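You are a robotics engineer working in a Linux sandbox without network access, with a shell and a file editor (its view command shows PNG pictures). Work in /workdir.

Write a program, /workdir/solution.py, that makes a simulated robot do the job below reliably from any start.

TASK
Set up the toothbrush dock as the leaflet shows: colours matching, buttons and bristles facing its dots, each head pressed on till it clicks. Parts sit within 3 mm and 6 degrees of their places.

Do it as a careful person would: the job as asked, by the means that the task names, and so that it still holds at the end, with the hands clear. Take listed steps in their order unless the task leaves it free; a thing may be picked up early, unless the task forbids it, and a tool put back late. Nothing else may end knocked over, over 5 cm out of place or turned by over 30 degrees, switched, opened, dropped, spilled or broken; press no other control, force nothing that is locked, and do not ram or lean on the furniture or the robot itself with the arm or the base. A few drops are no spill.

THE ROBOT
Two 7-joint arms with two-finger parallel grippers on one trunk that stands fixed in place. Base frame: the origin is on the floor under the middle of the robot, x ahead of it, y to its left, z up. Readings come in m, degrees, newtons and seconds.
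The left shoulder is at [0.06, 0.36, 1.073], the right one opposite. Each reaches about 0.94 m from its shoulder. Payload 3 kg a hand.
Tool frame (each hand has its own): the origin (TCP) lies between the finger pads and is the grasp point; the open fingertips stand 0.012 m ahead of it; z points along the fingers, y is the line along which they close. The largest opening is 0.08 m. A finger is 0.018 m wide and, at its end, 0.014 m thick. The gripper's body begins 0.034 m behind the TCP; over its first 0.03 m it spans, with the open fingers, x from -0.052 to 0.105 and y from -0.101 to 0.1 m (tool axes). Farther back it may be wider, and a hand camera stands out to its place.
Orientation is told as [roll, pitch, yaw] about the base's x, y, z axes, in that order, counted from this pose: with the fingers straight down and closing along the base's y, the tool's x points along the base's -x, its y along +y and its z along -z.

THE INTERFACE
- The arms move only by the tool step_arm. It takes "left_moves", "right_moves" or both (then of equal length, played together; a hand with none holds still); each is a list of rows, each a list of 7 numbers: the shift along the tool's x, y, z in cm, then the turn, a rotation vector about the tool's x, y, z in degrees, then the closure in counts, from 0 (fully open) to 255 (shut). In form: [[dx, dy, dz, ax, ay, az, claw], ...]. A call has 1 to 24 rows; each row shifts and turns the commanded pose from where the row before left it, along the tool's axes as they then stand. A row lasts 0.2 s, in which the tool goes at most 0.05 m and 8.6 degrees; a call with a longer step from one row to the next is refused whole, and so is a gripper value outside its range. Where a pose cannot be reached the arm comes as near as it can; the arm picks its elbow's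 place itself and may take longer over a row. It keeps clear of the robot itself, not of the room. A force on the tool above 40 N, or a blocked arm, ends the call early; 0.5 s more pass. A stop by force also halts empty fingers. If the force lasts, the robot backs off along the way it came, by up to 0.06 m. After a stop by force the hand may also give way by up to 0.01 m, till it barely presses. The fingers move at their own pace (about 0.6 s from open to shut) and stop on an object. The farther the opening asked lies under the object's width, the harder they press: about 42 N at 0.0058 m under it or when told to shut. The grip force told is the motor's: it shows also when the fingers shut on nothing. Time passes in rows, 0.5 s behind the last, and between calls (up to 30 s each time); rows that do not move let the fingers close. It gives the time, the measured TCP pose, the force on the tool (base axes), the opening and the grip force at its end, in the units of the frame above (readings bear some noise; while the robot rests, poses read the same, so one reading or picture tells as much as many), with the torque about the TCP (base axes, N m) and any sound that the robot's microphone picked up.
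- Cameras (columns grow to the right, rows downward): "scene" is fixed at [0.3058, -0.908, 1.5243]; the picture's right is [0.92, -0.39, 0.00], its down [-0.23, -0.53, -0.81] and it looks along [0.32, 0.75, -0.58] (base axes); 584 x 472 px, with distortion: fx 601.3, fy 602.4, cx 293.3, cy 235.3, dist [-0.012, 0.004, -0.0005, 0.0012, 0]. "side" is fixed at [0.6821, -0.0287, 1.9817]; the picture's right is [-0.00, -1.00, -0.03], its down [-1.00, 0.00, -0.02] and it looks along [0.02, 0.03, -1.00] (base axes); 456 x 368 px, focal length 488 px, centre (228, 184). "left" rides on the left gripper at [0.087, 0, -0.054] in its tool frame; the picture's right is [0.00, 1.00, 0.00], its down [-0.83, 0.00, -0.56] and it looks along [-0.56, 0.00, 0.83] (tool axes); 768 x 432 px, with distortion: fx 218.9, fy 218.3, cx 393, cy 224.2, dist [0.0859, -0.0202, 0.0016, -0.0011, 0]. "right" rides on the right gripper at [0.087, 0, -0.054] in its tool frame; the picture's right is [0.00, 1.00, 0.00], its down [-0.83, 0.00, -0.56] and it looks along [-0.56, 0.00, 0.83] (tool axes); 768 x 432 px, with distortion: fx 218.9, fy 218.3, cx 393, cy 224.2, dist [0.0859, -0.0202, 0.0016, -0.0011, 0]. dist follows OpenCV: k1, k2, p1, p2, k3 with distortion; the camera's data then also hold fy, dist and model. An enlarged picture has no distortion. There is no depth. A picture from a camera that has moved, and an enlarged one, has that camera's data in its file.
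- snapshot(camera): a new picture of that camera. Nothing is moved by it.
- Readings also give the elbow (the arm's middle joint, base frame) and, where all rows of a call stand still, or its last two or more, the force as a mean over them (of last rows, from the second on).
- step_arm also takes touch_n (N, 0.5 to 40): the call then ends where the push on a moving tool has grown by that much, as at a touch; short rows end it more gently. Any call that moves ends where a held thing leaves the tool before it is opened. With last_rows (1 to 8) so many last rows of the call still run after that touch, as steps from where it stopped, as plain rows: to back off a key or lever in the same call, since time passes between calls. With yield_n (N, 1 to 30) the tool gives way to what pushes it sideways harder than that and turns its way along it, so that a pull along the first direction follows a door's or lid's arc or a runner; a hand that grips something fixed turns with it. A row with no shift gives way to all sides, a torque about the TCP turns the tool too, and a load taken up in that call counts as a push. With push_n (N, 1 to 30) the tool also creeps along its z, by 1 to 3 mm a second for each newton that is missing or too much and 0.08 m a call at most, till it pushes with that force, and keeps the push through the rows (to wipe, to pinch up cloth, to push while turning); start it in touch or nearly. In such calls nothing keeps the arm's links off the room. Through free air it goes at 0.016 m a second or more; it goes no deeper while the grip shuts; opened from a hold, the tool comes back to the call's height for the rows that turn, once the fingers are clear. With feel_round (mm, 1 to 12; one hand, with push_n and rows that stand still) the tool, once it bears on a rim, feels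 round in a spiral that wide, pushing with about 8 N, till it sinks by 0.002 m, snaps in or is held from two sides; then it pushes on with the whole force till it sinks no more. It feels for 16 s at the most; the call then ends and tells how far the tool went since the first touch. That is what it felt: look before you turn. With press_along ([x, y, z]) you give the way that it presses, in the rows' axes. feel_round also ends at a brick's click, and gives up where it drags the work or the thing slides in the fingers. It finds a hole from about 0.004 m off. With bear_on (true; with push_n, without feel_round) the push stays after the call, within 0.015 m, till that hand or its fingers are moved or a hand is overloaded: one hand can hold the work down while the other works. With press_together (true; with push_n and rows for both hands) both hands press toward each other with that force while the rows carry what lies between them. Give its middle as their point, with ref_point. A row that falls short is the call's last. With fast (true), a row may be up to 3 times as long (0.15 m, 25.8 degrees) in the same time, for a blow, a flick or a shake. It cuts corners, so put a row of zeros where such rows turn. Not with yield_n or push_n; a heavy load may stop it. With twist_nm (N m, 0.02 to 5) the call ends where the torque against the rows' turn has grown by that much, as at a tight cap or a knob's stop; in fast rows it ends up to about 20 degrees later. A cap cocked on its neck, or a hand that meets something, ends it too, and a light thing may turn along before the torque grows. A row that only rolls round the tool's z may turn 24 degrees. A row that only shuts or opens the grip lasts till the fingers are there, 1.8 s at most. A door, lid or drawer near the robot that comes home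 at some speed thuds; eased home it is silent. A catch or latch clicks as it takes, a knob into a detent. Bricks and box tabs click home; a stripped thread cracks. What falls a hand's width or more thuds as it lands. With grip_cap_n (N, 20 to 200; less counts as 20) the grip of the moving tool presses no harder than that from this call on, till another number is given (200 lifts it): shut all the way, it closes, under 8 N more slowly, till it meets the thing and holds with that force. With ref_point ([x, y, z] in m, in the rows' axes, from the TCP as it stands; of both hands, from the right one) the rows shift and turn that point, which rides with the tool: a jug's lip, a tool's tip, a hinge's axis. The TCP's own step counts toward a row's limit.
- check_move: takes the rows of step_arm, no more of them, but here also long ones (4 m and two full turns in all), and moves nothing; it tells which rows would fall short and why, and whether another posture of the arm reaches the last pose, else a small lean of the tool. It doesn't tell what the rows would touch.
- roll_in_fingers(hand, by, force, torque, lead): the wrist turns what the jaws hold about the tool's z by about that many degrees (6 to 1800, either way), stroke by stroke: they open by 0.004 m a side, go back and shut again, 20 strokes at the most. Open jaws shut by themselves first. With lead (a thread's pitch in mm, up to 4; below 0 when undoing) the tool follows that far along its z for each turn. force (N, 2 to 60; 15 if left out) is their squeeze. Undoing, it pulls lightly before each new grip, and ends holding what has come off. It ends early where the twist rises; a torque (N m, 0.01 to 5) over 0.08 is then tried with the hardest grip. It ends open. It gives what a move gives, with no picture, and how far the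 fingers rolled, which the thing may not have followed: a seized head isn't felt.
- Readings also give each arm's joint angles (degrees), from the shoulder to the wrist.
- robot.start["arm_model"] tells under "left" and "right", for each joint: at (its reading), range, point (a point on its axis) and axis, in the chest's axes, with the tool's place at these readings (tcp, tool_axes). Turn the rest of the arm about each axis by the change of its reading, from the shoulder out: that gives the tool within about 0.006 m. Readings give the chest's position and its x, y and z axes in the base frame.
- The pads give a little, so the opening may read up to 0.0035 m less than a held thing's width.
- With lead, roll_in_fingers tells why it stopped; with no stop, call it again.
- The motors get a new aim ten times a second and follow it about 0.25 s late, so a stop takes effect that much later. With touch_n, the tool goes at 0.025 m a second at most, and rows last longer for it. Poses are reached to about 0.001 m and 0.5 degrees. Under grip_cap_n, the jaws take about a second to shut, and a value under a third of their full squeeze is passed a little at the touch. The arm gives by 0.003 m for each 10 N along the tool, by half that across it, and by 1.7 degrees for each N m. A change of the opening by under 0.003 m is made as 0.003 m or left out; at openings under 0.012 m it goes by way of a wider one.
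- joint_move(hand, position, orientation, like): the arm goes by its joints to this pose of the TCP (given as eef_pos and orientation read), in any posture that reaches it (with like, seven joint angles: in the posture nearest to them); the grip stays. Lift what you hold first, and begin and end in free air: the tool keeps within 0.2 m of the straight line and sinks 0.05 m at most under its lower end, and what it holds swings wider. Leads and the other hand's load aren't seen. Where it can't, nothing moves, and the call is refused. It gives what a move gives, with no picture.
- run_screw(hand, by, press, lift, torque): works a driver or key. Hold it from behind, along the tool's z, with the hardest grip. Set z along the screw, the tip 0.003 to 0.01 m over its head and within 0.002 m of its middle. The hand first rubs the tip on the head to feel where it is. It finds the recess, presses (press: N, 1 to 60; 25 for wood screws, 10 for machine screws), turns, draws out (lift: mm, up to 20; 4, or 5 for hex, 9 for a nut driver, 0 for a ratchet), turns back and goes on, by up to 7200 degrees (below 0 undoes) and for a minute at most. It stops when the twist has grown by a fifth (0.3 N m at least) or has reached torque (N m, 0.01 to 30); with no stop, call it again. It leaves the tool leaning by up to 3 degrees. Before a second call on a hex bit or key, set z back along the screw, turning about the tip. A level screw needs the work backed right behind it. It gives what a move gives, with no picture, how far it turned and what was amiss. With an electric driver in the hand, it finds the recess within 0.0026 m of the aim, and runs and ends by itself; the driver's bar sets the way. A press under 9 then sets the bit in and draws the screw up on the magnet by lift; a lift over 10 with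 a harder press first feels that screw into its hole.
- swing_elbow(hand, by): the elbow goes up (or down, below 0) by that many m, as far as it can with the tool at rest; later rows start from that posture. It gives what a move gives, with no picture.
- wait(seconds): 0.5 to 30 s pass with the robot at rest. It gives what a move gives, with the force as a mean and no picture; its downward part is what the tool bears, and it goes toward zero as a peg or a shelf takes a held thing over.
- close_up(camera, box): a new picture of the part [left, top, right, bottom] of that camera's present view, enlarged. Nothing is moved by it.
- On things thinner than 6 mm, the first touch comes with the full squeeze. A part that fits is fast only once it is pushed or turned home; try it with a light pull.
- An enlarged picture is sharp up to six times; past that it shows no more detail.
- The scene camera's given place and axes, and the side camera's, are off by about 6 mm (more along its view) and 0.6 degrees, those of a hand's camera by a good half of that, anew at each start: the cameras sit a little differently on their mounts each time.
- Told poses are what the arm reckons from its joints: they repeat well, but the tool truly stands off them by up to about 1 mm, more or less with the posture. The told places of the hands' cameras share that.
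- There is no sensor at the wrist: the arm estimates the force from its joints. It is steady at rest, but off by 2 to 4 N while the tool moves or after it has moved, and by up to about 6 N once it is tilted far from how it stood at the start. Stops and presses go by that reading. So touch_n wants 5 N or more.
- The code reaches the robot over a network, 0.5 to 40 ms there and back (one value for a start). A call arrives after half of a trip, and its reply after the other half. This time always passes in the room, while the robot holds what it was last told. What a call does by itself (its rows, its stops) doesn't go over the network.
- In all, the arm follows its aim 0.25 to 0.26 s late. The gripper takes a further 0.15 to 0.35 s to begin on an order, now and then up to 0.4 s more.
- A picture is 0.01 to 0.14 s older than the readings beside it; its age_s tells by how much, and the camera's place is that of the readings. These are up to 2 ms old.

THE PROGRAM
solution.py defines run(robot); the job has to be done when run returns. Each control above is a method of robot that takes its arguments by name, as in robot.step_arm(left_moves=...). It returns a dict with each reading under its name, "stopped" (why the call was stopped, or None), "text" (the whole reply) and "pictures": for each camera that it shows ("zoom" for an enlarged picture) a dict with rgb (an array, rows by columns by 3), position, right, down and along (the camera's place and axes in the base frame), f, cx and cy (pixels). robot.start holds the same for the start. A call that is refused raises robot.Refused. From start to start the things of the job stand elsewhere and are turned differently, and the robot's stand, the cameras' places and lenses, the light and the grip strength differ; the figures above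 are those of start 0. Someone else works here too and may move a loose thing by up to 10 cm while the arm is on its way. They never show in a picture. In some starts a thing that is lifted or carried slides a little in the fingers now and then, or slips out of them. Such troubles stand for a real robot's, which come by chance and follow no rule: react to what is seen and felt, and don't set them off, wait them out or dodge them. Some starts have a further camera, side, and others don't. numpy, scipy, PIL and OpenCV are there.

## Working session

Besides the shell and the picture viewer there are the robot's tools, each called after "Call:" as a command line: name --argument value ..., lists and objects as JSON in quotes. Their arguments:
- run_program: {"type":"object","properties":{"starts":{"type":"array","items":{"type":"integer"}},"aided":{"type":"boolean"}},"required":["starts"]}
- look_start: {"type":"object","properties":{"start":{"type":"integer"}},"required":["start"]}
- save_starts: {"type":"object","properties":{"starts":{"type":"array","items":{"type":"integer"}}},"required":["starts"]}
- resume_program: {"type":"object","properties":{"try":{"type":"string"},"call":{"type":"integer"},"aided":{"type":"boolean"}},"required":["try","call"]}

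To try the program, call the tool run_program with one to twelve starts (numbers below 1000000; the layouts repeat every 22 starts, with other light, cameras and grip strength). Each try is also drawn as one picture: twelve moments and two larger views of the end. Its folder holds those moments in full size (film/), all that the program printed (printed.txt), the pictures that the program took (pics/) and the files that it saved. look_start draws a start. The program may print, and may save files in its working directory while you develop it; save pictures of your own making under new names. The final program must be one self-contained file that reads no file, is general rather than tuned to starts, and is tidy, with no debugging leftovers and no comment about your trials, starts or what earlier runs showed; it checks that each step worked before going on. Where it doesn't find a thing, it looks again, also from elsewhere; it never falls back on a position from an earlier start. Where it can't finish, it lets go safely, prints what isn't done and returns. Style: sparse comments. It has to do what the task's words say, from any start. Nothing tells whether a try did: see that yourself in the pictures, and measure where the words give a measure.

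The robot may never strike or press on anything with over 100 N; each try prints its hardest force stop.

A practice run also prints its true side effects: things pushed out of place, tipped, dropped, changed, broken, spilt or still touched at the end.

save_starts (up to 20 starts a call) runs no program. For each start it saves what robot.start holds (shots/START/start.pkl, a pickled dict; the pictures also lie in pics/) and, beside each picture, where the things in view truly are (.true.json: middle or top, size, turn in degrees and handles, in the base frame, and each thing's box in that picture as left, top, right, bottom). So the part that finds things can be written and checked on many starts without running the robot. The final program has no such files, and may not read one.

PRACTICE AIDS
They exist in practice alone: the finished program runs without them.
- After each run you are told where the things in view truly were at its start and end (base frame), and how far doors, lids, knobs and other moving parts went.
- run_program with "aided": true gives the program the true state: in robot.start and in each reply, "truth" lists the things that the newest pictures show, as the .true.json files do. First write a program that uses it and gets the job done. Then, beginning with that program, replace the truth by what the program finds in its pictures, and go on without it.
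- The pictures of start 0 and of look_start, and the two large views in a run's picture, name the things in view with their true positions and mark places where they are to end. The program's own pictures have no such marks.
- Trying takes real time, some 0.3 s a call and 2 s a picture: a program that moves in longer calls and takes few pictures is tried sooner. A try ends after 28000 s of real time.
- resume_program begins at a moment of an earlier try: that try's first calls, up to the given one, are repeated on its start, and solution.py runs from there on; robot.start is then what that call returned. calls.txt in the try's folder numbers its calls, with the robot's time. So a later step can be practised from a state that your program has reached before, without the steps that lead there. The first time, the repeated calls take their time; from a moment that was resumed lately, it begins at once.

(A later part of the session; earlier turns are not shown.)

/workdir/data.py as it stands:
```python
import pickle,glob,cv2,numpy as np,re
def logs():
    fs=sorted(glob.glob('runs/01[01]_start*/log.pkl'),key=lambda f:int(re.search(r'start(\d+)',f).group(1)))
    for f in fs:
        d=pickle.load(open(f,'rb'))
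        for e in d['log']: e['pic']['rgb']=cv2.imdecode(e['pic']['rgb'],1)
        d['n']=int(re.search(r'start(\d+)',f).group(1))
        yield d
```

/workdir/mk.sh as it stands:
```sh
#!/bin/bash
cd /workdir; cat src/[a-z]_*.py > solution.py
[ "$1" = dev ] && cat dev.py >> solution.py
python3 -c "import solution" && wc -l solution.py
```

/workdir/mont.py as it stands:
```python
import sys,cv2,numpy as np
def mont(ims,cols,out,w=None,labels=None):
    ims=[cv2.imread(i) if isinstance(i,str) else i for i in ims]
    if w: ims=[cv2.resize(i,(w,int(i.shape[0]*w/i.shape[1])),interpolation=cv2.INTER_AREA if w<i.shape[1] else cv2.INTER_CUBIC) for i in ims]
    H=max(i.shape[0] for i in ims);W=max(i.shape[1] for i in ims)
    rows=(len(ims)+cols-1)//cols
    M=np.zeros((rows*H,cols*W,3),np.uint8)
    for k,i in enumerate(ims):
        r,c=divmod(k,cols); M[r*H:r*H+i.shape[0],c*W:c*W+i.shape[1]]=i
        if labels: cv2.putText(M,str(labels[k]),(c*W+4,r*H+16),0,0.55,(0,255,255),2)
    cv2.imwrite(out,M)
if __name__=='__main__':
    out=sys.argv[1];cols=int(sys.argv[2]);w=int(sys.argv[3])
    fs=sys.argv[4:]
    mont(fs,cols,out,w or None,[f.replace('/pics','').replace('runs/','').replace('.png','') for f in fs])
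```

```bash
cd /workdir && cat src/d_scene.py src/e_plan.py
```

```text
HUES = {"blue": 221, "pink": 335, "green": 113, "orange": 22}
OWN_HUES = {"head": 194, "timer": 45}
BLOB_AREAS = {"handle": (500, 5000), "ring": (70, 700), "head": (15, 250), "timer": (250, 1200)}
STANDING = {"handle": (0.2, 0.2, 0.01), "ring": (0.3, 0.3, 0.01), "head": (0.6, 0.6, 12), "timer": (0.2, 0.2, 0.01)}
SEAT_HEIGHTS = {"ring": 118 * MM, "head": 126 * MM}


class Part:
    def __init__(self, kind, colour=None):
        self.kind, self.colour, self.shape = kind, colour, SHAPES[kind]
        self.hue = OWN_HUES.get(kind) or HUES.get(colour)
        self.pose = self.hole = None
        self.front_known = kind != "handle"
        self.not_at, self.failed_grasps = [], []

    def __str__(self):
        return f"{self.colour} {self.kind}" if self.colour else self.kind

    @property
    def points(self):
        return apply(self.pose, self.shape.cloud)

    @property
    def middle(self):
        return apply(self.pose, self.shape.middle)

    @property
    def upright(self):
        return self.pose[2, 2] > 0.9

    def adopt(self, fit):
        stayed = self.pose is not None and near(self.pose, fit.pose, 0.005, 10)
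        self.pose, self.front_known = fit.pose, fit.front_known or (stayed and self.front_known)


def face_button(part, T, views):
    """The pose spun so that x points at the button, or None if no view shows it."""
    spins = np.radians(np.arange(0, 360, 2))
    spots = np.array([(0, 0), (3, 0), (-3, 0), (0, 3), (0, -3), (0, 9), (0, -9), (8.5, 3), (-8.5, 3)])
    around = spins[:, None] + spots[:, 0] / 13
    points = apply(T, np.dstack([13 * np.cos(around), 13 * np.sin(around), 79.6 + spots[:, 1] + 0 * around]) * MM)
    outward = unit(points[:, 0] - apply(T, 79.6 * MM * Z))
    total, count = np.zeros(len(spins)), np.full(len(spins), 0.05)
    for view in views:
        eye = view.camera[:3, 3]
        toward = unit(eye - points[:, 0] - np.outer((eye - points[:, 0]) @ T[:3, 2], T[:3, 2]))
        weight = np.clip((toward * outward).sum(1) - 0.3, 0, 1) * view.shows(points[:, 0])
        tint = view.pick(view.tint(part.hue), view.project(points))
        total += weight * (np.sort(tint[:, 5:])[:, 1:].mean(1) - tint[:, :5].mean(1))
        count += weight
    contrast = gaussian_filter1d(total / count, 3, mode="wrap")
    peaks = np.flatnonzero((contrast > 0.3) & (contrast == maximum_filter1d(contrast, 15, mode="wrap")))
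    guesses = [T @ pose(axes=turn(Z, 2 * peak)) for peak in peaks]
    fits = [Fit(BUTTON, S, views, (0.01, 0.01, 0.5, 0.01, 0.01, 6), screens=[(BODY, S)]) for S in guesses]
    best = max(fits, key=lambda fit: fit.support, default=None)
    return best.start @ pose(axes=turn(Z, best.step[5])) if best and best.support > 0.62 else None


def with_front(part, fit):
    """Notes whether the fit tells the part's front, which for a handle takes its button."""
    facing = face_button(part, fit.pose, fit.views) if part.kind == "handle" and fit.quality > 0.3 else None
    if facing is not None:
        fit.start = fit.start @ inverse(fit.pose) @ facing
    fit.front_known = part.kind != "handle" or facing is not None
    return fit


class Scene:
    """What is known of the table and of the things on it."""

    def __init__(self):
        self.table, self.front = 0.74, 0.0
        self.dock, self.colours = Part("dock"), []
        self.trays, self.fittings, self.fixtures = [], [], []
        self.parts = [Part(kind, colour) for kind in ("handle", "ring") for colour in HUES]
        self.parts += [Part("head") for _ in HUES] + [Part("timer")]

    def tray_at(self, place):
        return next((i for i, T in enumerate(self.trays) if (np.abs(apply(inverse(T), place)[:2]) < TRAY_HALF).all()), None)

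    def floor(self, place):
        return self.table + TRAY_FLOOR * (self.tray_at(place) is not None)

    def rest_height(self, place):
        on_dock = (np.abs(apply(inverse(self.dock.pose), place) - DOCK.middle) < DOCK.high - DOCK.middle)[:2].all()
        return self.dock.pose[2, 3] if on_dock else self.floor(place)

    def things(self, without=()):
        """Shapes and poses of all that may be in the way."""
        found = [(TRAY_WALLS, T) for T in self.trays] + self.fixtures
        found += [(shape, self.trays[i] @ local) for shape, i, local in self.fittings]
        return found + [(p.shape, p.pose) for p in [self.dock, *self.parts] if p.pose is not None and p not in without]

    def screens(self, part, T):
        return [(shape, S) for shape, S in self.things([part])
                if shape not in (TRAY_WALLS, PEG, LEAFLET) and gap(S, T)[0] < 0.3]

    def occupant(self, kind, hole):
        return next((p for p in self.parts if p.kind == kind and p.hole == hole), None)

    def hosts(self, T):
        """The handle, if any, on which a part with this pose sits."""
        return [p for p in self.parts if p.kind == "handle" and p.hole is not None
                and np.linalg.norm(p.pose[:2, 3] - T[:2, 3]) < 0.012]

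    def seat(self, kind, hole):
        T = self.dock.pose @ pose((0, (hole - 2) * HOLE_PITCH, -HOLE_DEPTH))
        if kind in SEAT_HEIGHTS:
            T[:3, 3] = apply(self.occupant("handle", hole).pose, SEAT_HEIGHTS[kind] * Z)
        return T

    def move_dock(self, T):
        for part in self.parts:
            if part.hole is not None:
                part.pose = T @ inverse(self.dock.pose) @ part.pose
        self.dock.pose = T

    def fit_dock(self, T, views, shift):
        screens = self.screens(self.dock, T) if self.dock.pose is not None and near(T, self.dock.pose, 0.01, 10) else ()
        return Fit(DOCK_FACE, T, views, (shift, shift, 0.01, 0.01, 0.01, shift / 2), screens=screens)

    def fit(self, part, T, views, shift=3.0, rise=1.0):
        """Fits a part that rests about there."""
        if T[2, 2] > 0.9:
            frame, spread = T, (shift, shift, rise, *STANDING[part.kind])
        else:
            level = unit(np.cross(Z, T[:3, 2]))
            frame = pose(apply(T, part.shape.middle), np.c_[level, np.cross(T[:3, 2], level), T[:3, 2]])
            spread = (shift, 2, 1.5 * shift, 3, 1.5 * shift, 15 if part.kind == "head" else 0.01)
        return with_front(part, Fit(part.shape, T, views, spread, part.hue, frame, self.screens(part, T)))

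    def guesses(self, part, view, lying):
        """Resting poses that would put the part's colour where the view has a blob of it."""
        shape, eye = part.shape, view.camera[:3, 3]
        mask = cv2.morphologyEx(np.uint8(view.tint(part.hue) > 0.5), cv2.MORPH_CLOSE, np.ones((3, 3)))
        _, _, stats, centres = cv2.connectedComponentsWithStats(mask)
        spins = range(0, 360, 30) if part.kind == "head" else [180]
        rests = [turn(Z, spin) for spin in spins]
        if lying:
            rests = [turn(Z, way) @ turn(Y, 90) @ turn(Z, spin) for way in range(0, 360, 15)
                     for spin in ((90, 180, 270) if part.kind == "head" else [0])]
        coloured = shape.tint[shape.tint[:, 2] > 0.07, :3] if part.kind == "timer" else shape.tint[:, :3]
        centre, (least, most) = coloured.mean(0), BLOB_AREAS[part.kind]
        for area, pixel in zip(stats[1:, 4], centres[1:]):
            group = []
            for R in rests if area > 8 else ():
                above = R[2] @ centre - (shape.cloud @ R[2]).min()
                place = view.at_height(pixel, self.table + above)
                place = view.at_height(pixel, self.rest_height(place) + above)
                size = area * ((place - eye) @ view.camera[:3, 2] / view.focal / MM) ** 2
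                if not (least < size < most and self.front < place[0] < 0.95 and abs(place[1]) < 0.75):
                    break
                group.append(pose(place - R @ centre, R))
            if group:
                yield group

    def promise(self, part, T, views):
        sightings = [Sighting(view, part.shape, T, T, ()) for view in views]
        return sum(s.scores(np.zeros((1, 6)), part.hue, 4 if s.scale > 2 else 2)[0] for s in sightings if s.count >= 12)

    def spot(self, part, views, lying):
        """Fits of the things like the part that the views show."""
        fits = []
        for view in views:
            for group in self.guesses(part, view, lying):
                middle = apply(group[0], part.shape.middle)
                if any(f.quality > 0.62 and np.linalg.norm(f.middle - middle) < 0.02 for f in fits):
                    continue
                showing = best_views(views, middle) or [view]
                if len(group) > 1:
                    group = sorted(group, key=lambda T: -self.promise(part, T, showing))[:3]
                fits += [self.fit(part, T, showing, 2 + 40 * part.shape.size, 1.5) for T in group]
        return fits

    def find(self, wanted, views, least):
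        """Gives each of these like parts its own place, or none."""
        part, others = wanted[0], [p for p in self.parts if p.kind == wanted[0].kind and p not in wanted]
        known = [p.pose for p in wanted if p.pose is not None]
        known += [self.seat(part.kind, hole) for hole in range(5) if part.kind in SEAT_HEIGHTS and self.occupant("handle", hole)
                  and not self.occupant(part.kind, hole) and part.colour in (None, self.colours[hole])]
        doubts = [place for p in wanted for place in p.not_at]
        earlier = [p.pose for p in wanted]
        for p in wanted:
            p.pose = None
        fits = [self.fit(part, T, best_views(views, apply(T, part.shape.middle)), 2) for T in known]
        for lying in (False, True):
            fits += self.spot(part, views, lying)
            worth = [f.quality + 0.04 * f.front_known + 0.03 * (i < len(known))
                     - 0.2 * sum(np.linalg.norm(f.middle - place) < 0.01 for place in doubts) for i, f in enumerate(fits)]
            taken, chosen = [p.middle for p in others if p.pose is not None], []
            for i in np.argsort(worth)[::-1]:
                if len(chosen) < len(wanted) and worth[i] > least and all(
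                        np.linalg.norm(fits[i].middle - place) > 0.016 for place in taken):
                    taken.append(fits[i].middle)
                    chosen.append(i)
            if len(chosen) == len(wanted) and worth[chosen[-1]] > 0.6:
                break
        for p, T, i in zip(wanted, earlier, chosen):
            p.pose = T
            p.adopt(fits[i])

    def read_parts(self, views, least, skip=()):
        loose = [p for p in self.parts if p.hole is None and p not in skip]
        for _, group in itertools.groupby(loose, str):
            self.find(list(group), views, least)
        if not self.fittings:
            self.note_fittings()

    def note_fittings(self):
        """The trays have a cup or a stand under each upright part, and pegs in front of the heads."""
        standing = [(p, self.tray_at(p.middle)) for p in self.parts if p.pose is not None and p.kind != "ring" and p.upright]
        standing = [(p, i) for p, i in standing if i is not None]
        for p, i in standing:
            foot = pose([*p.pose[:2, 3], self.table + TRAY_FLOOR])
            self.fittings.append((PEG if p.kind == "head" else CUP, i, inverse(self.trays[i]) @ foot))
        for i in {i for p, i in standing if p.kind == "head"}:
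            self.fittings += [(PEG, i, pose((-0.06, y, TRAY_FLOOR))) for y in (-0.072, -0.024, 0.024, 0.072)]

    def read_dock(self, views):
        places = Plan(views, self.table + DOCK_HEIGHT).search(DOCK, 0, range(0, 360, 3))
        guesses = [T for _, T in itertools.islice(places, 4)] + ([] if self.dock.pose is None else [self.dock.pose])
        fits = [self.fit_dock(T, best_views(views, T[:3, 3]), 3) for T in guesses]
        dots = [self.read_dots(fit.pose, views) for fit in fits]
        best = int(np.argmax([fit.support + sureness for fit, (sureness, _) in zip(fits, dots)]))
        if dots[best][0] < 0.4:
            raise Trouble("the dock is not in sight")
        self.move_dock(fits[best].pose)
        self.colours = self.colours or dots[best][1]

    def read_dots(self, T, views):
        """How clearly the four dots show on a dock with this pose, and their colours."""
        seen = np.zeros((4, len(HUES)))
        for hole, view in itertools.product(range(4), views):
            points = apply(T, np.array(turned((0, 2.5), sides=8)) * MM + (DOT_AHEAD, (hole - 2) * HOLE_PITCH, 0))
            if view.shows(points).all():
                seen[hole] = np.maximum(seen[hole], [view.pick(view.tint(h), view.project(points)).mean() for h in HUES.values()])
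        order = max(itertools.permutations(range(4)), key=lambda order: seen[range(4), order].sum())
        return seen[range(4), order].mean(), [list(HUES)[i] for i in order]

    def read_table(self, views):
        trays = []
        for score, T in itertools.islice(Plan(views, self.table + 0.016).search(TRAY_RIM, 0.016, np.arange(-45, 45, 1.5)), 60):
            if len(trays) < 2 and score > 0.45 and all(gap(T, other)[0] > 0.2 for other in trays):
                trays.append(Fit(TRAY_RIM, T, views, (2, 2, 0.1, 0.01, 0.01, 1)).pose)
        if len(trays) < 2:
            raise Trouble("the trays are not in sight")
        self.trays = sorted(trays, key=lambda T: T[1, 3])
        if self.fixtures:
            return
        depths = np.concatenate([apply(T, TRAY_RIM.cloud)[:, 0] for T in trays] + [self.dock.points[:, 0]])
        self.fixtures = [(LEAFLET, pose((depths.max() + 0.005, np.mean([T[1, 3] for T in trays]), self.table)))]
        for score, T in itertools.islice(Plan(views, self.table + 0.09).search(TUB, 0.09, range(-20, 20, 2)), 60):
            if score > 0.6 and T[0, 3] > 0.8 and all(abs(T[1, 3] - tray[1, 3]) > 0.19 for tray in trays):
                self.fixtures.append((TUB, T))
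                break
        top = Plan(views, self.table)
        across = np.percentile(cv2.dilate(-top.edges[:, 200:650, 0], np.ones((5, 1))), 35, axis=1)
        xs = top.CORNER[0] + top.CELL * np.arange(len(across))
        edge = xs[(across > 0.4) & (xs < depths.min() + 0.01)]
        self.front = edge.max() - 2 * top.CELL if len(edge) else depths.min()

    def balance(self, arm, views):
        """Sets the camera's colour gains so that the table looks grey."""
        grid = np.array(box(np.arange(0.62, 0.85, 0.01), np.arange(-0.5, 0.5, 0.01), [self.table]))
        pixels = np.vstack([v.pick(v.rgb, v.project(grid[v.shows(grid)])) for v in views if v.arm is arm])
        low, high = np.percentile(pixels.sum(1), [50, 80])
        grey = pixels[(pixels.sum(1) >= low) & (pixels.sum(1) <= high)].mean(0)
        arm.gains = np.float32(grey.mean() / grey)


# Height of the grip on the part's axis, width there, and opening for the approach, in millimetres.
GRIPS = {"dock": (-1, 27, 34), "handle": (116, 22, 34), "ring": (4, 20, 31), "head": (71, 11.5, 25), "timer": (80, 25.5, 38)}
LYING_GRIPS = {"handle": (98, 24, 38), "ring": (4, 20, 31), "head": (48, 7, 24), "timer": (60, 25, 38)}
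TILTS = {"dock": (12,), "handle": (12, 25), "ring": (12, 24), "head": (12, 25), "timer": (15, 28, 40)}
Grasp = collections.namedtuple("Grasp", "cost hand width opening")
Choice = collections.namedtuple("Choice", "cost arm start grasp goal")


def shortfall(value, wanted, scale):
    return (np.maximum(wanted - value, 0) / scale) ** 2


def spun(T, by=10):
    return [T @ pose(axes=turn(Z, spin)) for spin in range(0, 360, by)]


class Space:
    """The room that the known things leave free."""
    CELL, MARGIN = 4 * MM, 20 * MM

    def __init__(self, scene, without=()):
        self.scene = scene
        self.points = np.vstack([np.empty((0, 3))] + [apply(T, shape.cloud) for shape, T in scene.things(without)])
        self.tree = cKDTree(self.points)
        heights = np.full((250, 500), scene.table + TRAY_FLOOR)
        np.maximum.at(heights, self.cells(self.points), self.points[:, 2])
        self.heights = cv2.dilate(heights, cv2.getStructuringElement(cv2.MORPH_ELLIPSE, (9, 9)))

    def cells(self, points):
        return tuple(np.clip((points[:, :2] - (0.3, -1)) / self.CELL, 0, (249, 499)).astype(int).T)

    def safe_height(self, T, body):
        """The least height of a hand so placed at which the body's points clear all things."""
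        points = apply(T, body)
        return T[2, 3] + (self.heights[self.cells(points)] - points[:, 2]).max() + self.MARGIN

    def above(self, T, body):
        return raised(T, max(self.safe_height(T, body) - T[2, 3], 0))

    def route(self, arm, goal):
        """Hand poses that rise, cross and sink, no higher than the things on the way ask for."""
        line, body = [arm.aim] + arm.between(arm.aim, goal, 0.025, 7), arm.body
        needed = maximum_filter1d([self.safe_height(T, body) for T in line], 3)
        needed = np.maximum(needed, [T[2, 3] for T in line])
        if arm.load is None and np.linalg.norm(goal[:2, 3] - arm.aim[:2, 3]) > 0.04:
            needed = np.maximum(needed, self.scene.table + 0.19)
        heights = np.minimum(np.maximum.accumulate(needed), np.maximum.accumulate(needed[::-1])[::-1])
        crossing = [raised(T, z - T[2, 3]) for T, z in zip(line, heights)]
        return crossing[:1] + crossing + crossing[-1:] + [goal]

    def crowding(self, T, width, opening):
        """A cost for how near the hand comes to things while it opens or shuts here."""
        boxes = hand_boxes(opening)
        lowest = T[2, 3] + (boxes * T[2, :3, None]).min(2).sum(1) - self.scene.floor(T[:3, 3])
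        if lowest[:6].min() < 0.3 * MM or lowest[6:].min() < 8 * MM:
            return np.inf
        boxes[:3, 1, 0], boxes[3:6, 1, 1] = width / 2, -width / 2
        local = apply(inverse(T), self.points[self.tree.query_ball_point(apply(T, -0.1 * Z), 0.2)])
        gaps = np.full(len(boxes), 0.02)
        for i, (low, high) in enumerate(boxes.transpose(0, 2, 1)):
            beyond = np.maximum(np.maximum(low - local, local - high), 0)
            gaps[i] = np.sqrt(np.einsum("ni,ni->n", beyond, beyond).min(initial=1))
        least = min(gaps[:6].min(), gaps[6:].min() - 3 * MM)
        return shortfall(least, 10 * MM, 5 * MM) if least > MM else np.inf

    def blocks_view(self, T, place):
        eye = apply(T, CAMERA_PLACE)
        ray = place + np.outer(np.arange(0.012, np.linalg.norm(eye - place), 0.003), unit(eye - place))
        return self.tree.query(ray, distance_upper_bound=0.004)[0].min(initial=1) < 0.004

    def costs(self, arms, part, poses, grasp, loaded):
        """For each arm and each pose of the part, the cost of holding it there with this grasp."""
        hands = np.array(poses) @ grasp.hand
        found = np.array([arm.strain(hands) for arm in arms])
        body = np.vstack([HAND.cloud, apply(inverse(grasp.hand), part.shape.cloud)])
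        for i in np.flatnonzero(np.isfinite(found).any(0)):
            found[:, i] += self.crowding(hands[i], grasp.width, grasp.opening)
            if np.isfinite(found[:, i]).any():
                over = self.above(hands[i], body)
                eye = hands[i] if loaded else raised(hands[i], 0.05)
                found[:, i] += 1.5 * self.blocks_view(eye, apply(poses[i], part.shape.middle * [1, 1, not loaded]))
                for k, arm in enumerate(arms):
                    room = self.tree.query(arm.forearm(hands[i]), distance_upper_bound=0.1)[0].min()
                    found[k, i] += arm.strain(over) + (shortfall(room, 0.09, 0.02) if room > 0.068 else np.inf)
        return found


def grasps(part):
    """The ways to hold the part, with the hand's pose in its frame, cheapest first."""
    height, width, opening = np.array((GRIPS if part.upright else LYING_GRIPS)[part.kind]) * MM
    tilts = [0] + [sign * tilt for tilt in TILTS[part.kind] for sign in (1, -1)]
    places, headings = [height * Z], range(0, 360, 10) if part.kind == "handle" else [180]
    if part.kind in ("head", "dock"):
        headings = [0, 180]
    if part.kind == "dock":
        places = [(0, side * HOLE_PITCH / 2, height) for side in (1, -1)]
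    ways = list(itertools.product(headings, tilts))
    if not part.upright:
        down = bearing(-part.pose[2, :3])
        ways = [(down + flip, sign * tilt) for flip, sign in ((0, 1), (180, -1)) for tilt in (45, 60, 75, 90)]
    bottom, found = part.points[:, 2].min(), []
    for place, (heading, tilt), aside in itertools.product(places, ways, (0, 4, -4) if part.kind == "ring" else (0,)):
        hand = part.pose @ pose(place, hand_axes(heading, tilt)) @ pose(aside * MM * X)
        lift = max(bottom + 1.5 * MM - apply(hand, np.array([(9, 0, 12), (-9, 0, 12)]) * MM)[:, 2].min(), 0)
        cost = 0.15 * abs(aside) + 100 * lift
        if part.upright:
            cost += (tilt / (13 if part.kind in ("ring", "dock") else 22)) ** 2
        if part.kind in ("handle", "head"):
            cost += min(shortfall(-abs(wrap(heading - 180)), -35, 22), 2.5 if part.kind == "handle" else 1)
        found.append(Grasp(cost, inverse(part.pose) @ raised(hand, lift), width, opening))
    if part.kind != "dock":
        found += [grasp._replace(cost=grasp.cost + 1.5, opening=width + 5.5 * MM) for grasp in found]
    return sorted(found, key=lambda grasp: grasp.cost)


def choose(scene, arms, part, goals, without=()):
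    """The best arm, grasp and goal for taking the part to one of the goals, or None."""
    starts = spun(part.pose) if part.kind in ("ring", "timer") and part.upright else [part.pose]
    here, there = (Space(scene, [part, *without, *scene.hosts(T)]) for T in (part.pose, goals[0]))
    best = Choice(np.inf, None, None, None, None)
    for grasp in grasps(part):
        if grasp.cost >= best.cost:
            break
        taking = here.costs(arms, part, starts, grasp, False)
        if taking.min() + grasp.cost >= best.cost:
            continue
        putting = there.costs(arms, part, goals, grasp, True)
        takes, puts = np.array(starts) @ grasp.hand, np.array(goals) @ grasp.hand
        taking += [3 * sum(near(T, bad, 0.008, 25) for bad in part.failed_grasps) for T in takes]
        for arm, take, put in zip(arms, taking, putting):
            twists = arm.twist(takes)[0]
            detour = np.abs(twists - arm.twist(arm.aim)[0]) / 300 + np.linalg.norm(part.middle - arm.aim[:3, 3])
            total = grasp.cost + (take + detour)[:, None] + put + np.abs(twists[:, None] - arm.twist(puts)[0]) / 500
            i, k = np.unravel_index(total.argmin(), total.shape)
            if total[i, k] < best.cost:
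                best = Choice(total[i, k], arm, starts[i], grasp, goals[k])
    return best if best.arm else None


def free_places(scene, arms, part):
    """Upright poses for the part at roomy spots of the table or the trays."""
    right, left = (T[1, 3] for T in scene.trays)
    spots = np.array(box(np.arange(scene.front + 0.05, 0.84, 0.015), np.arange(right - 0.12, left + 0.12, 0.015), [scene.table + 0.1]))
    others = np.vstack([p.points for p in [scene.dock, *scene.parts] if p.pose is not None and p is not part])
    room = cKDTree(Space(scene, [part]).points[:, :2]).query(spots[:, :2])[0]
    cost = np.where(room > 0.022, shortfall(room, 0.04, 0.012), np.inf) + shortfall(spots[:, 0], scene.front + 0.09, 0.03)
    cost += shortfall(cKDTree(others[:, :2]).query(spots[:, :2])[0], 0.12, 0.035)
    cost += 3 * np.linalg.norm(spots - part.middle, axis=1)
    for arm in arms:
        strain = arm.strain(np.array([pose(spot, hand_axes(-45 * arm.side)) for spot in spots]))
        cost += strain if arm.load else np.minimum(strain, 2)
    found = []
    for _ in range(6):
        spot = spots[cost.argmin()]
        if np.isfinite(cost.min()):
            found += spun(pose([*spot[:2], scene.floor(spot)]), 20)
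        cost[np.linalg.norm(spots - spot, axis=1) < 0.06] = np.inf
    return found


def dock_places(scene, arms):
    """Poses, best first, in which the dock stands free with its holes in easy reach of both arms."""
    z, reach = scene.table + DOCK_HEIGHT, pose((0, 0, 0.19), hand_axes(180))
    poses = np.array([pose((x, y, z), turn(Z, heading)) for x in np.arange(scene.front + 0.06, 0.76, 0.01)
                      for y in np.arange(-0.2, 0.2, 0.01) for heading in range(-45, 46, 15)])
    cost = sum(np.minimum(arm.strain(poses @ pose((0, y * HOLE_PITCH, 0)) @ reach), 6) for arm in arms for y in (-2, 1))
    outline = np.array(slab(42, 125, 16, (0, 0)))[::4] * MM + 6 * MM * X
    outline = np.vstack([outline, np.array(box((-36, 48), range(-100, 101, 20), [0])) * MM])
    points = (outline @ poses[:, :3, :3].transpose(0, 2, 1) + poses[:, None, :3, 3])[..., :2]
    room = cKDTree(Space(scene, [scene.dock]).points[:, :2]).query(points, distance_upper_bound=0.06)[0].min(1)
    inside = points[..., 0].min(1) - scene.front
    cost += shortfall(room, 0.04, 0.02) + shortfall(inside, 0.07, 0.035) + np.abs(poses[:, 1, 0]) / 2
    usable = (room > 0.011) & (inside > 0.015)
    return [poses[i] for i in np.argsort(cost) if usable[i] and scene.tray_at(poses[i, :3, 3]) is None][:20]
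```

```bash
cd /workdir && cat dev.py off.py ed.py; ls runs
```

```text
# ---- dev harness
import time, pickle, traceback, json
LOG = open("log.txt", "w", buffering=1)
STATE = dict(n=0, job=None, truth={}, calls=0, pics=0, views=[])
def log(*a): print(f"[{STATE['calls']}]", *a, file=LOG)
def fm(T): return f"{np.round(T[:3,3]*1000,1).tolist()} h{bearing(T[:3,0]):.1f} t{angle(T[:3,2],Z):.1f}"
class Spy:
    def __init__(s, r): s.r = r; s.start = r.start; s.Refused = r.Refused
    def __getattr__(s, k):
        def f(**kw):
            rep = getattr(s.r, k)(**kw); STATE['calls'] += 1
            if k in ('close_up', 'snapshot'): STATE['pics'] += 1
            if rep.get('stopped') or 'heard' in rep['text'] or 'short' in rep['text']:
                log('   REPLY', k, {a: b for a, b in kw.items() if 'moves' not in a}, (rep.get('stopped') or '').replace('the force on the tool changed by as much as was asked', 'TOUCH').split('; the commanded')[0], '|', ' '.join(l for l in rep['text'].splitlines() if 'heard' in l or 'short' in l)[:200])
            STATE['last'] = rep
            if k == 'close_up':
                for t in [t for t in rep.get('truth') or [] if 'yaw' in t]:
                    key = (t['name'], *t['centre'], t['yaw'], t['tilt'])
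                    if key not in STATE['truth']:
                        STATE['truth'][key] = 1
                        if STATE['pics'] > 16: log('      truth', t['name'], t['centre'], 'h', wrap(t['yaw'] - 90), 'tilt', t['tilt'], 'foot', t['foot_top_z'][0])
            return rep
        return f
def wrapm(cls, name, before=None, after=None):
    o = getattr(cls, name)
    def f(self, *a, **k):
        if before: before(self, *a, **k)
        r = o(self, *a, **k)
        if after: after(self, r, *a, **k)
        return r
    setattr(cls, name, f)
FITS = []
def _fit(self, r, *a, **k): FITS.append(self)
wrapm(Fit, '__init__', after=_fit)
def _look(self, v, *a, **k):
    v.n = STATE['calls']; STATE['view'] = v; FITS.clear()
    STATE['views'].append(dict(n=v.n, arm=self.name, png=cv2.imencode('.jpg', np.uint8(v.rgb)[:, :, ::-1], [1, 96])[1], f=v.focal, c=v.centre, told=v.told, hand=v.hand, opening=v.opening, mount=self.mount.copy(), gains=self.gains.copy(), truth=STATE['last'].get('truth'),
        held=None if self.load is None else (str(self.load), self.held.copy()), things=[(str(p), p.pose.copy(), p.hole) for p in [STATE['job'].scene.dock, *STATE['job'].scene.parts] if p.pose is not None]))
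wrapm(Arm, 'look', after=_look)
def snap(tag, items):
    v = STATE['view']; im = np.uint8(v.rgb[:, :, ::-1]).copy()
    for sh, T in items:
        s = Sighting(v, sh, T, T, ())
        for p in s.pixels[:s.count:2]: cv2.circle(im, (int(p[0] * 16), int(p[1] * 16)), 14, (0, 0, 255), -1, cv2.LINE_AA, 4)
    cv2.imwrite(f"v{v.n:04d}_{tag}.jpg", im)
def qs(n=99): return ' '.join(f"{f.support:.2f}/{f.colour:.2f}" for f in (FITS if len(FITS) <= n else [FITS[0], max(FITS, key=lambda f: f.quality)]))
def _survey(self, r):
    sc = self.scene; log('SURVEY table', round(sc.table, 4), 'front', round(sc.front, 3), 'dock', fm(sc.dock.pose), 'fixtures', len(sc.fixtures), [np.round(a.mount * [1e3, 1e3, 1e3, 1, 1, 1], 2).tolist() for a in self.arms])
    for p in sc.parts: log('   ', p, p.hole, None if p.pose is None else fm(p.pose), p.front_known)
wrapm(Job, 'survey', after=_survey)
wrapm(Job, 'calibrate', after=lambda s, r, a: log('calib', a.name, round(a.table, 4), qs()))
_ch = choose
def choose(scene, arms, part, goals, without=()):
    t = time.time(); c = _ch(scene, arms, part, goals, without)
    log('  choose', part, None if c is None else f"{c.arm.name} cost {c.cost:.1f} open {c.grasp.opening*1000:.0f} tilt {angle(c.grasp.hand[:3,2],-Z):.0f} in-part {bearing(-c.grasp.hand[:3,0]):.0f} take h{bearing(-(c.start@c.grasp.hand)[:3,0]):.0f} put h{bearing(-(c.goal@c.grasp.hand)[:3,0]):.0f}", [str(w) for w in without] or '', f"{time.time()-t:.1f}s")
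    return c
def _wrap_try(cls, name, fin):
    o = getattr(cls, name)
    def f(self, *a, **k):
        try: return o(self, *a, **k)
        finally: fin(self, *a, **k)
    setattr(cls, name, f)
def _b(self, arm, part): STATE['was'] = part.pose.copy()
wrapm(Job, 'locate', before=_b)
def _loc(self, arm, part):
    log('  locate', part, qs(), fm(part.pose), 'moved', np.round((part.pose - STATE['was'])[:3, 3] * 1000, 1), round(gap(part.pose, STATE['was'])[1], 1), part.front_known); snap('locate', [(part.shape, part.pose)])
_wrap_try(Job, 'locate', _loc)
def _b2(self, arm, view): STATE['held'] = arm.held.copy()
wrapm(Job, 'fit_load', before=_b2)
def _fl(self, arm, view):
    D = arm.held @ inverse(STATE['held'])
    log('  in hand', arm.load, qs(3), 'w', round(arm.width * 1000, 1), 'change', np.round(D[:3, 3] * 1000, 1), np.round(Rotation.from_matrix(D[:3, :3]).as_rotvec(degrees=True), 1)); FITS.clear(); snap('held', [(arm.load.shape, arm.load.pose)])
_wrap_try(Job, 'fit_load', _fl)
def _b3(self, kind, hole, views): STATE['seat'] = self.scene.seat(kind, hole)
wrapm(Job, 'fit_seat', before=_b3)
def _fs(self, kind, hole, views):
    S = self.scene.seat(kind, hole); a = self.holder
    log('  seat', qs(), 'moved', np.round((S - STATE['seat'])[:3, 3] * 1000, 1), 'foot off', np.round((a.load.pose - S)[:3, 3] * 1000, 1) if a else '', f"{angle(a.load.pose[:3,2],Z):.1f}" if a else ''); FITS.clear()
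    h = self.scene.occupant('handle', hole)
    if a: snap('held', [(a.load.shape, a.load.pose), (h.shape, h.pose) if kind in SEAT_HEIGHTS else (DOCK_FACE, self.scene.dock.pose)])
_wrap_try(Job, 'fit_seat', _fs)
def _b4(self, arm, part, hole): STATE['hole'] = hole
wrapm(Job, 'verify', before=_b4)
def _v(self, arm, part, hole):
    S = self.scene.seat(part.kind, STATE['hole']); log('  VERIFY', part, qs(), np.round((part.pose - S)[:3, 3] * 1000, 1), f"yaw {wrap(bearing(part.pose[:3,0]) - bearing(S[:3,0])):.1f} tilt {angle(part.pose[:3,2],Z):.1f}", part.hole); snap('verify', [(part.shape, part.pose)])
_wrap_try(Job, 'verify', _v)
wrapm(Arm, 'lower', after=lambda s, r, T, touch=7: log('  lower', np.round((s.pose - T)[:3, 3] * 1000, 1), f"{gap(s.pose,T)[1]:.1f}", 'F', s.force))
wrapm(Arm, 'grip', after=lambda s, r, o: log('  grip', round(o * 1000), '->', round(s.width * 1000, 1)))
wrapm(Job, 'install', before=lambda s, k, h: log('INSTALL', k, h, 'clock', STATE['last'].get('time') or STATE['last'].get('clock')))
wrapm(Job, 'follow', after=lambda s, r, a, g: (gap(a.pose, g)[0] > .002 or gap(a.pose, g)[1] > .8) and log('  follow off', a.name, np.round((a.pose - g)[:3, 3] * 1000, 1), round(gap(a.pose, g)[1], 1)))
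def _p(self, r, arm): log('  press', r, 'F', arm.force, 'foot', np.round((arm.load.pose - STATE['seat'])[:3, 3] * 1000, 1), 'w', round(arm.width * 1000, 1))
wrapm(Job, 'press', after=_p)
wrapm(Job, '__init__', after=lambda s, r, robot: STATE.update(job=s))
_ti = Trouble.__init__
def _tr(self, *a): _ti(self, *a); log('TROUBLE', *a)
Trouble.__init__ = _tr
_run = run
def run(robot):
    t = time.time()
    try: _run(Spy(robot))
    except Exception:
        log(traceback.format_exc()); print(traceback.format_exc()[-300:])
    pickle.dump(STATE['views'], open('views.pkl', 'wb'))
    print('calls', STATE['calls'], 'pics', STATE['pics'], 'real', round(time.time() - t), 'cpu', round(time.process_time()))
import time,sys
from data import *
from mont import mont
src=''.join(open(f).read() for f in sorted(glob.glob('src/[a-z]_*.py')))
exec(compile(src,'solution','exec'))
class FA:
    def __init__(s,n): s.name=n;s.mount=np.zeros(6);s.gains=np.ones(3,np.float32);s.camera=pose(CAMERA_PLACE,np.array([[0,1,0],[-.8276,0,-.5613],[-.5613,0,.8276]]).T)
def views(d):
    arms={h:FA(h) for h in('left','right')};out=[]
    for e in d['log']:
        a=arms[e['arm']];a.pose=e['pose'];a.width=e['width'];v=View(a,e['pic']);v.tag=e['tag'];out.append(v)
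    return arms,out
def tpose(t):
    n=t['name'];c=np.array(t['centre']);R=turn(Z,t['yaw']-90)
    if 'dock' in n: return pose(c+R@[-.006,0,.015],R)
    if n=='brush head': c=c-R@[.0017,0,0]
    return pose([c[0],c[1],t['foot_top_z'][0]],R)
def err(T,t):
    G=tpose(t);return np.round(np.r_[(T[:3,3]-G[:3,3])*1000,wrap(bearing(T[:3,0])-bearing(G[:3,0]))],1)
def draw(v,items,k=1):
    im=cv2.resize(np.clip(v.rgb[:,:,::-1],0,255).astype(np.uint8),None,fx=k,fy=k,interpolation=cv2.INTER_CUBIC)
    for sh,T in items:
        s=Sighting(v,sh,T,T,())
        for p in s.pixels[:s.count]: cv2.circle(im,(int(((p[0]+.5)*k-.5)*16),int(((p[1]+.5)*k-.5)*16)),14,(0,0,255),-1,cv2.LINE_AA,4)
    return im
def cal(d):
    arms,V=views(d);m=pickle.load(open('mounts.pkl','rb'))[d['n']]
    for h in arms: arms[h].mount=m[h]
    return arms,V
def ortho(v,T,hx,hy,res):
    xs=np.arange(hx,-hx,-res);ys=np.arange(hy,-hy,-res);Yy,Xx=np.meshgrid(ys,xs)
    return np.clip(v.sample(v.project(apply(T,np.dstack([Xx,Yy,0*Xx])))),0,255).astype(np.uint8)[:,:,::-1].copy()
def mkscene(d,arms,V):
    sc=Scene();K=d['known'];S=[v for v in V if v.tag=='survey']
    sc.dock=tpose(K['toothbrush dock']);sc.front=.51
    sc.trays=[tpose(K[n]) for n in('handle tray','brush head tray') if n in K]
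    for h,a in arms.items():
        G=np.array([[x,y,.74] for x in np.arange(.62,.85,.01) for y in np.arange(-.5,.5,.01)])
        px=np.vstack([v.pick(v.rgb,v.project(G[v.shows(G)])) for v in S if v.arm is a]);l=px.sum(1);m=px[(l>np.percentile(l,50))&(l<np.percentile(l,80))].mean(0)
        a.gains=np.float32(m.mean()/m)
    return sc,S
def truths(K,p):
    n={'handle':f'{p.colour} toothbrush handle','ring':f'{p.colour} marker ring','head':'brush head','timer':'sand timer'}[p.kind]
    return [t for t in K.values() if t['name']==n]
import json
CAMROT=np.array([[0,1,0],[-.8276,0,-.5613],[-.5613,0,.8276]]).T
def fview(f,arm,width=0.08):
    c=json.load(open(f.replace('.png','.json')));c['rgb']=cv2.imread(f)[:,:,::-1]
    arm.pose=np.eye(4);arm.width=width;v=View(arm,c);v.hand=v.told@inverse(pose(CAMERA_PLACE,CAMROT));return v
def run8():
    L,R=FA('left'),FA('right');P='runs/008_start7/pics/%03d_zoom.png'
    C=[fview(P%i,R) for i in(17,19,23,26,28)]+[fview(P%i,L) for i in(32,35,39,41,43)]
    T=tpose(dict(name='dock',centre=[0.676,0.007,0.755],yaw=-27))
    for it in range(2): T=calibrate([Fit(DOCK_FACE,T,[v],[5,5,4,.5,.5,1.5] if it==0 else [1,1,1,.3,.3,.5]) for v in C],T)
    for a in(L,R): a.gains=np.float32([.94,1,1.07])
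    return L,R,P
def rviews(run):
    out=[];T={}
    lines=[l for l in open(f'runs/{run}/log.txt') if ' truth ' in l]
    for e in pickle.load(open(f'runs/{run}/views.pkl','rb')):
        a=FA(e['arm']);a.mount=e['mount'];a.gains=e['gains'];a.width=e['opening']
        t=e['told'];v=View(a,dict(rgb=cv2.imdecode(e['png'],1)[:,:,::-1],f=e['f'],cx=e['c'][0],cy=e['c'][1],position=t[:3,3],right=t[:3,0],down=t[:3,1],along=t[:3,2]))
        v.hand=e['hand'];v.n=e['n'];v.e=e;v.truth=e.get('truth')
        if v.truth is None and run.startswith('013'):
            K={t['name']:t for t in json.load(open(glob.glob('shots/0/pics/*side.true.json')[0]))['things']}
            for l in lines:
                m=re.match(r'\[(\d+)\]\s+truth (.*) (\[.*\]) h (\S+) tilt (\S+) foot (\S+)',l)
                if int(m[1])<=v.n: K[m[2]]=dict(name=m[2],centre=eval(m[3]),yaw=float(m[4])+90,tilt=float(m[5]),foot_top_z=[float(m[6]),0])
            v.truth=list(K.values())
        out.append(v)
    return out
def edit(p,*pairs):
    s=open(p).read()
    for a,b in pairs:
        if isinstance(a,tuple):
            i=s.index(a[0]);j=s.index(a[1],i) if a[1] else len(s);s=s[:i]+b+s[j:]
        else:
            assert a in s,(p,a);s=s.replace(a,b)
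    open(p,'w').write(s)
001_start0
003_start0
004_start0
005_start0
006_start6
007_start6
008_start7
009_start7
010_start0
010_start1
011_start13
011_start15
011_start17
011_start19
011_start2
011_start3
011_start4
011_start5
011_start8
011_start9
012_start0
012_start6
013_start0
```

```bash
cd /workdir && ./mk.sh dev
```

```text
1507 solution.py
```

Call:
run_program --starts '[0,6,1,2]' --aided true

```text
start 0: the program ran to its end; ended at 173 s after 87 calls; force stops 0; side effects: tb dock is still touched; picture: runs/014_start0/film.png
truly, at the start (base frame, m): toothbrush dock middle [0.784, 0.01, 0.755], turned -137.0 degrees; blue toothbrush handle middle [0.793, 0.382, 0.82], turned -77.0 degrees; blue marker ring middle [0.724, -0.294, 0.75], turned 139.0 degrees; pink toothbrush handle middle [0.688, 0.292, 0.82], turned -142.0 degrees; pink marker ring middle [0.747, -0.434, 0.744], turned 116.0 degrees; green toothbrush handle middle [0.771, 0.275, 0.82], turned -92.0 degrees; green marker ring middle [0.705, -0.218, 0.75], turned -90.0 degrees; orange toothbrush handle middle [0.71, 0.399, 0.82], turned -52.0 degrees; orange marker ring middle [0.65, -0.355, 0.75], turned -144.0 degrees; sand timer middle [0.865, 0.312, 0.791], turned -102.0 degrees; brush head middle [0.823, -0.218, 0.792], turned -110.0 degrees; brush head middle [0.823, -0.267, 0.792], turned -75.0 degrees; brush head middle [0.823, -0.315, 0.792], turned -55.0 degrees; brush head middle [0.823, -0.362, 0.792], turned -100.0 degrees; handle tray middle [0.782, 0.329, 0.753], turned -102.0 degrees
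truly, at the end (base frame, m): toothbrush dock middle [0.474, 0.424, 1.065], turned -90.0 degrees; blue toothbrush handle middle [0.793, 0.382, 0.82], turned -77.0 degrees; blue marker ring middle [0.724, -0.294, 0.75], turned 139.0 degrees; pink toothbrush handle middle [0.688, 0.292, 0.82], turned -142.0 degrees; pink marker ring middle [0.747, -0.434, 0.744], turned 116.0 degrees; green toothbrush handle middle [0.771, 0.275, 0.82], turned -92.0 degrees; green marker ring middle [0.705, -0.218, 0.75], turned -90.0 degrees; orange toothbrush handle middle [0.71, 0.399, 0.82], turned -52.0 degrees; orange marker ring middle [0.65, -0.355, 0.75], turned -144.0 degrees; sand timer middle [0.865, 0.312, 0.791], turned -102.0 degrees; brush head middle [0.823, -0.218, 0.792], turned -110.0 degrees; brush head middle [0.823, -0.267, 0.792], turned -75.0 degrees; brush head middle [0.823, -0.315, 0.792], turned -55.0 degrees; brush head middle [0.823, -0.362, 0.792], turned -100.0 degrees
Trouble: something is in the way of the dock.
Trouble: something is in the way of the dock.
Trouble: something is in the way of the dock.
Trouble: something is in the way of the dock.
Trouble: something is in the way of the dock.
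Trouble: something is in the way of the dock.
Trouble: something is in the way of the dock.
Not done: handle at hole 1, handle at hole 2, handle at hole 3, handle at hole 4, ring at hole 4, ring at hole 3, ring at hole 2, ring at hole 1, head at hole 4, head at hole 3, head at hole 2, head at hole 1, timer at hole 5.
calls 87 pics 17 real 225 cpu 17

start 6: the program ran to its end; ended at 834 s after 469 calls; force stops 0; side effects: none; picture: runs/014_start6/film.png
truly, at the start (base frame, m): toothbrush dock middle [0.737, 0.02, 0.755], turned -33.0 degrees; blue toothbrush handle middle [0.752, 0.377, 0.82], turned -79.0 degrees; blue marker ring middle [0.628, -0.323, 0.75], turned -13.0 degrees; pink toothbrush handle middle [0.643, 0.291, 0.82], turned -144.0 degrees; pink marker ring middle [0.653, -0.425, 0.744], turned -148.0 degrees; green toothbrush handle middle [0.726, 0.27, 0.82], turned -94.0 degrees; green marker ring middle [0.655, -0.218, 0.75], turned -90.0 degrees; orange toothbrush handle middle [0.669, 0.397, 0.82], turned -54.0 degrees; orange marker ring middle [0.692, -0.332, 0.75], turned -117.0 degrees; sand timer middle [0.821, 0.304, 0.791], turned -104.0 degrees; brush head middle [0.773, -0.218, 0.792], turned -110.0 degrees; brush head middle [0.773, -0.267, 0.792], turned -75.0 degrees; brush head middle [0.773, -0.315, 0.792], turned -55.0 degrees; brush head middle [0.773, -0.362, 0.792], turned -100.0 degrees; brush head tray middle [0.715, -0.29, 0.753], turned -90.0 degrees; handle tray middle [0.739, 0.324, 0.753], turned -104.0 degrees
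truly, at the end (base frame, m): toothbrush dock middle [0.629, 0.0, 0.755], turned 90.0 degrees; blue toothbrush handle middle [0.623, -0.096, 0.822], turned 90.0 degrees; blue marker ring middle [0.623, -0.096, 0.87], turned 5.0 degrees; pink toothbrush handle middle [0.624, -0.048, 0.822], turned 91.0 degrees; pink marker ring middle [0.624, -0.048, 0.87], turned -114.0 degrees; green toothbrush handle middle [0.624, 0.0, 0.822], turned 89.0 degrees; green marker ring middle [0.624, 0.0, 0.87], turned -74.0 degrees; orange toothbrush handle middle [0.623, 0.048, 0.822], turned 91.0 degrees; orange marker ring middle [0.622, 0.048, 0.87], turned -87.0 degrees; sand timer middle [0.624, 0.096, 0.793], turned -134.0 degrees; brush head middle [0.624, 0.048, 0.917], turned 90.0 degrees; brush head middle [0.625, 0.0, 0.918], turned 88.0 degrees; brush head middle [0.626, -0.048, 0.917], turned 89.0 degrees; brush head middle [0.625, -0.096, 0.918], turned 89.0 degrees; brush head tray middle [0.715, -0.29, 0.753], turned -90.0 degrees; handle tray middle [0.739, 0.324, 0.753], turned -104.0 degrees
Trouble: the pink ring does not sit right.
Trouble: the pink ring does not sit right.
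Trouble: the pink ring does not sit right.
The dock is set up.
calls 469 pics 101 real 1052 cpu 78

start 1: the program ran to its end; ended at 593 s after 359 calls; force stops 0; side effects: none; picture: runs/014_start1/film.png
truly, at the start (base frame, m): toothbrush dock middle [0.697, -0.126, 0.755], turned 16.0 degrees; blue toothbrush handle middle [0.74, 0.194, 0.82], turned -67.0 degrees; blue marker ring middle [0.71, -0.481, 0.75], turned 109.0 degrees; pink toothbrush handle middle [0.65, 0.088, 0.82], turned -132.0 degrees; pink marker ring middle [0.706, -0.363, 0.75], turned -172.0 degrees; green toothbrush handle middle [0.735, 0.084, 0.82], turned -82.0 degrees; green marker ring middle [0.656, -0.311, 0.75], turned -90.0 degrees; orange toothbrush handle middle [0.655, 0.198, 0.82], turned -42.0 degrees; orange marker ring middle [0.717, -0.42, 0.75], turned 117.0 degrees; sand timer middle [0.822, 0.135, 0.791], turned -92.0 degrees; brush head middle [0.775, -0.311, 0.792], turned -110.0 degrees; brush head middle [0.774, -0.361, 0.792], turned -75.0 degrees; brush head middle [0.774, -0.409, 0.792], turned -55.0 degrees; brush head middle [0.774, -0.456, 0.792], turned -100.0 degrees; brush head tray middle [0.716, -0.384, 0.753], turned -90.0 degrees; clothes airer middle [0.5, 0.9, 0.649], turned -90.0 degrees
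truly, at the end (base frame, m): toothbrush dock middle [0.668, -0.114, 0.755], turned 45.0 degrees; blue toothbrush handle middle [0.596, -0.178, 0.822], turned 44.0 degrees; blue marker ring middle [0.596, -0.177, 0.87], turned 116.0 degrees; pink toothbrush handle middle [0.629, -0.144, 0.822], turned 47.0 degrees; pink marker ring middle [0.63, -0.144, 0.87], turned -146.0 degrees; green toothbrush handle middle [0.664, -0.109, 0.822], turned 44.0 degrees; green marker ring middle [0.663, -0.109, 0.87], turned -76.0 degrees; orange toothbrush handle middle [0.698, -0.076, 0.822], turned 44.0 degrees; orange marker ring middle [0.697, -0.076, 0.87], turned 140.0 degrees; sand timer middle [0.733, -0.043, 0.793], turned -158.0 degrees; brush head middle [0.699, -0.078, 0.917], turned 44.0 degrees; brush head middle [0.665, -0.111, 0.919], turned 45.0 degrees; brush head middle [0.631, -0.145, 0.918], turned 45.0 degrees; brush head middle [0.597, -0.179, 0.918], turned 44.0 degrees; brush head tray middle [0.716, -0.384, 0.753], turned -90.0 degrees
The dock is set up.
calls 359 pics 71 real 779 cpu 48

start 2: the program ran to its end; ended at 172 s after 87 calls; force stops 0; side effects: tb dock is still touched; picture: runs/014_start2/film.png
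truly, at the start (base frame, m): toothbrush dock middle [0.756, -0.027, 0.755], turned -53.0 degrees; blue toothbrush handle middle [0.772, 0.374, 0.82], turned -82.0 degrees; blue marker ring middle [0.772, -0.29, 0.75], turned 131.0 degrees; pink toothbrush handle middle [0.658, 0.294, 0.82], turned -147.0 degrees; pink marker ring middle [0.749, -0.43, 0.744], turned -136.0 degrees; green toothbrush handle middle [0.74, 0.269, 0.82], turned -97.0 degrees; green marker ring middle [0.705, -0.218, 0.75], turned -90.0 degrees; orange toothbrush handle middle [0.691, 0.399, 0.82], turned -57.0 degrees; orange marker ring middle [0.645, -0.337, 0.75], turned -81.0 degrees; sand timer middle [0.837, 0.296, 0.791], turned -107.0 degrees; brush head middle [0.823, -0.217, 0.792], turned -110.0 degrees; brush head middle [0.823, -0.266, 0.792], turned -75.0 degrees; brush head middle [0.824, -0.315, 0.792], turned -55.0 degrees; brush head middle [0.823, -0.362, 0.792], turned -100.0 degrees; brush head tray middle [0.765, -0.29, 0.753], turned -90.0 degrees
truly, at the end (base frame, m): toothbrush dock middle [0.474, 0.376, 1.065], turned -90.0 degrees; blue toothbrush handle middle [0.772, 0.374, 0.82], turned -82.0 degrees; blue marker ring middle [0.772, -0.29, 0.75], turned 131.0 degrees; pink toothbrush handle middle [0.658, 0.294, 0.82], turned -147.0 degrees; pink marker ring middle [0.749, -0.43, 0.744], turned -136.0 degrees; green toothbrush handle middle [0.74, 0.269, 0.82], turned -97.0 degrees; green marker ring middle [0.705, -0.218, 0.75], turned -90.0 degrees; orange toothbrush handle middle [0.691, 0.399, 0.82], turned -57.0 degrees; orange marker ring middle [0.645, -0.337, 0.75], turned -81.0 degrees; sand timer middle [0.837, 0.296, 0.791], turned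 -107.0 degrees; brush head middle [0.823, -0.217, 0.792], turned -110.0 degrees; brush head middle [0.823, -0.266, 0.792], turned -75.0 degrees; brush head middle [0.824, -0.315, 0.792], turned -55.0 degrees; brush head middle [0.823, -0.362, 0.792], turned -100.0 degrees; handle tray middle [0.756, 0.322, 0.753], turned -107.0 degrees
Trouble: something is in the way of the dock.
Trouble: something is in the way of the dock.
Trouble: something is in the way of the dock.
Trouble: something is in the way of the dock.
Trouble: something is in the way of the dock.
Trouble: something is in the way of the dock.
Trouble: something is in the way of the dock.
Not done: handle at hole 1, handle at hole 2, handle at hole 3, handle at hole 4, ring at hole 4, ring at hole 3, ring at hole 2, ring at hole 1, head at hole 4, head at hole 3, head at hole 2, head at hole 1, timer at hole 5.
calls 87 pics 17 real 229 cpu 17
```

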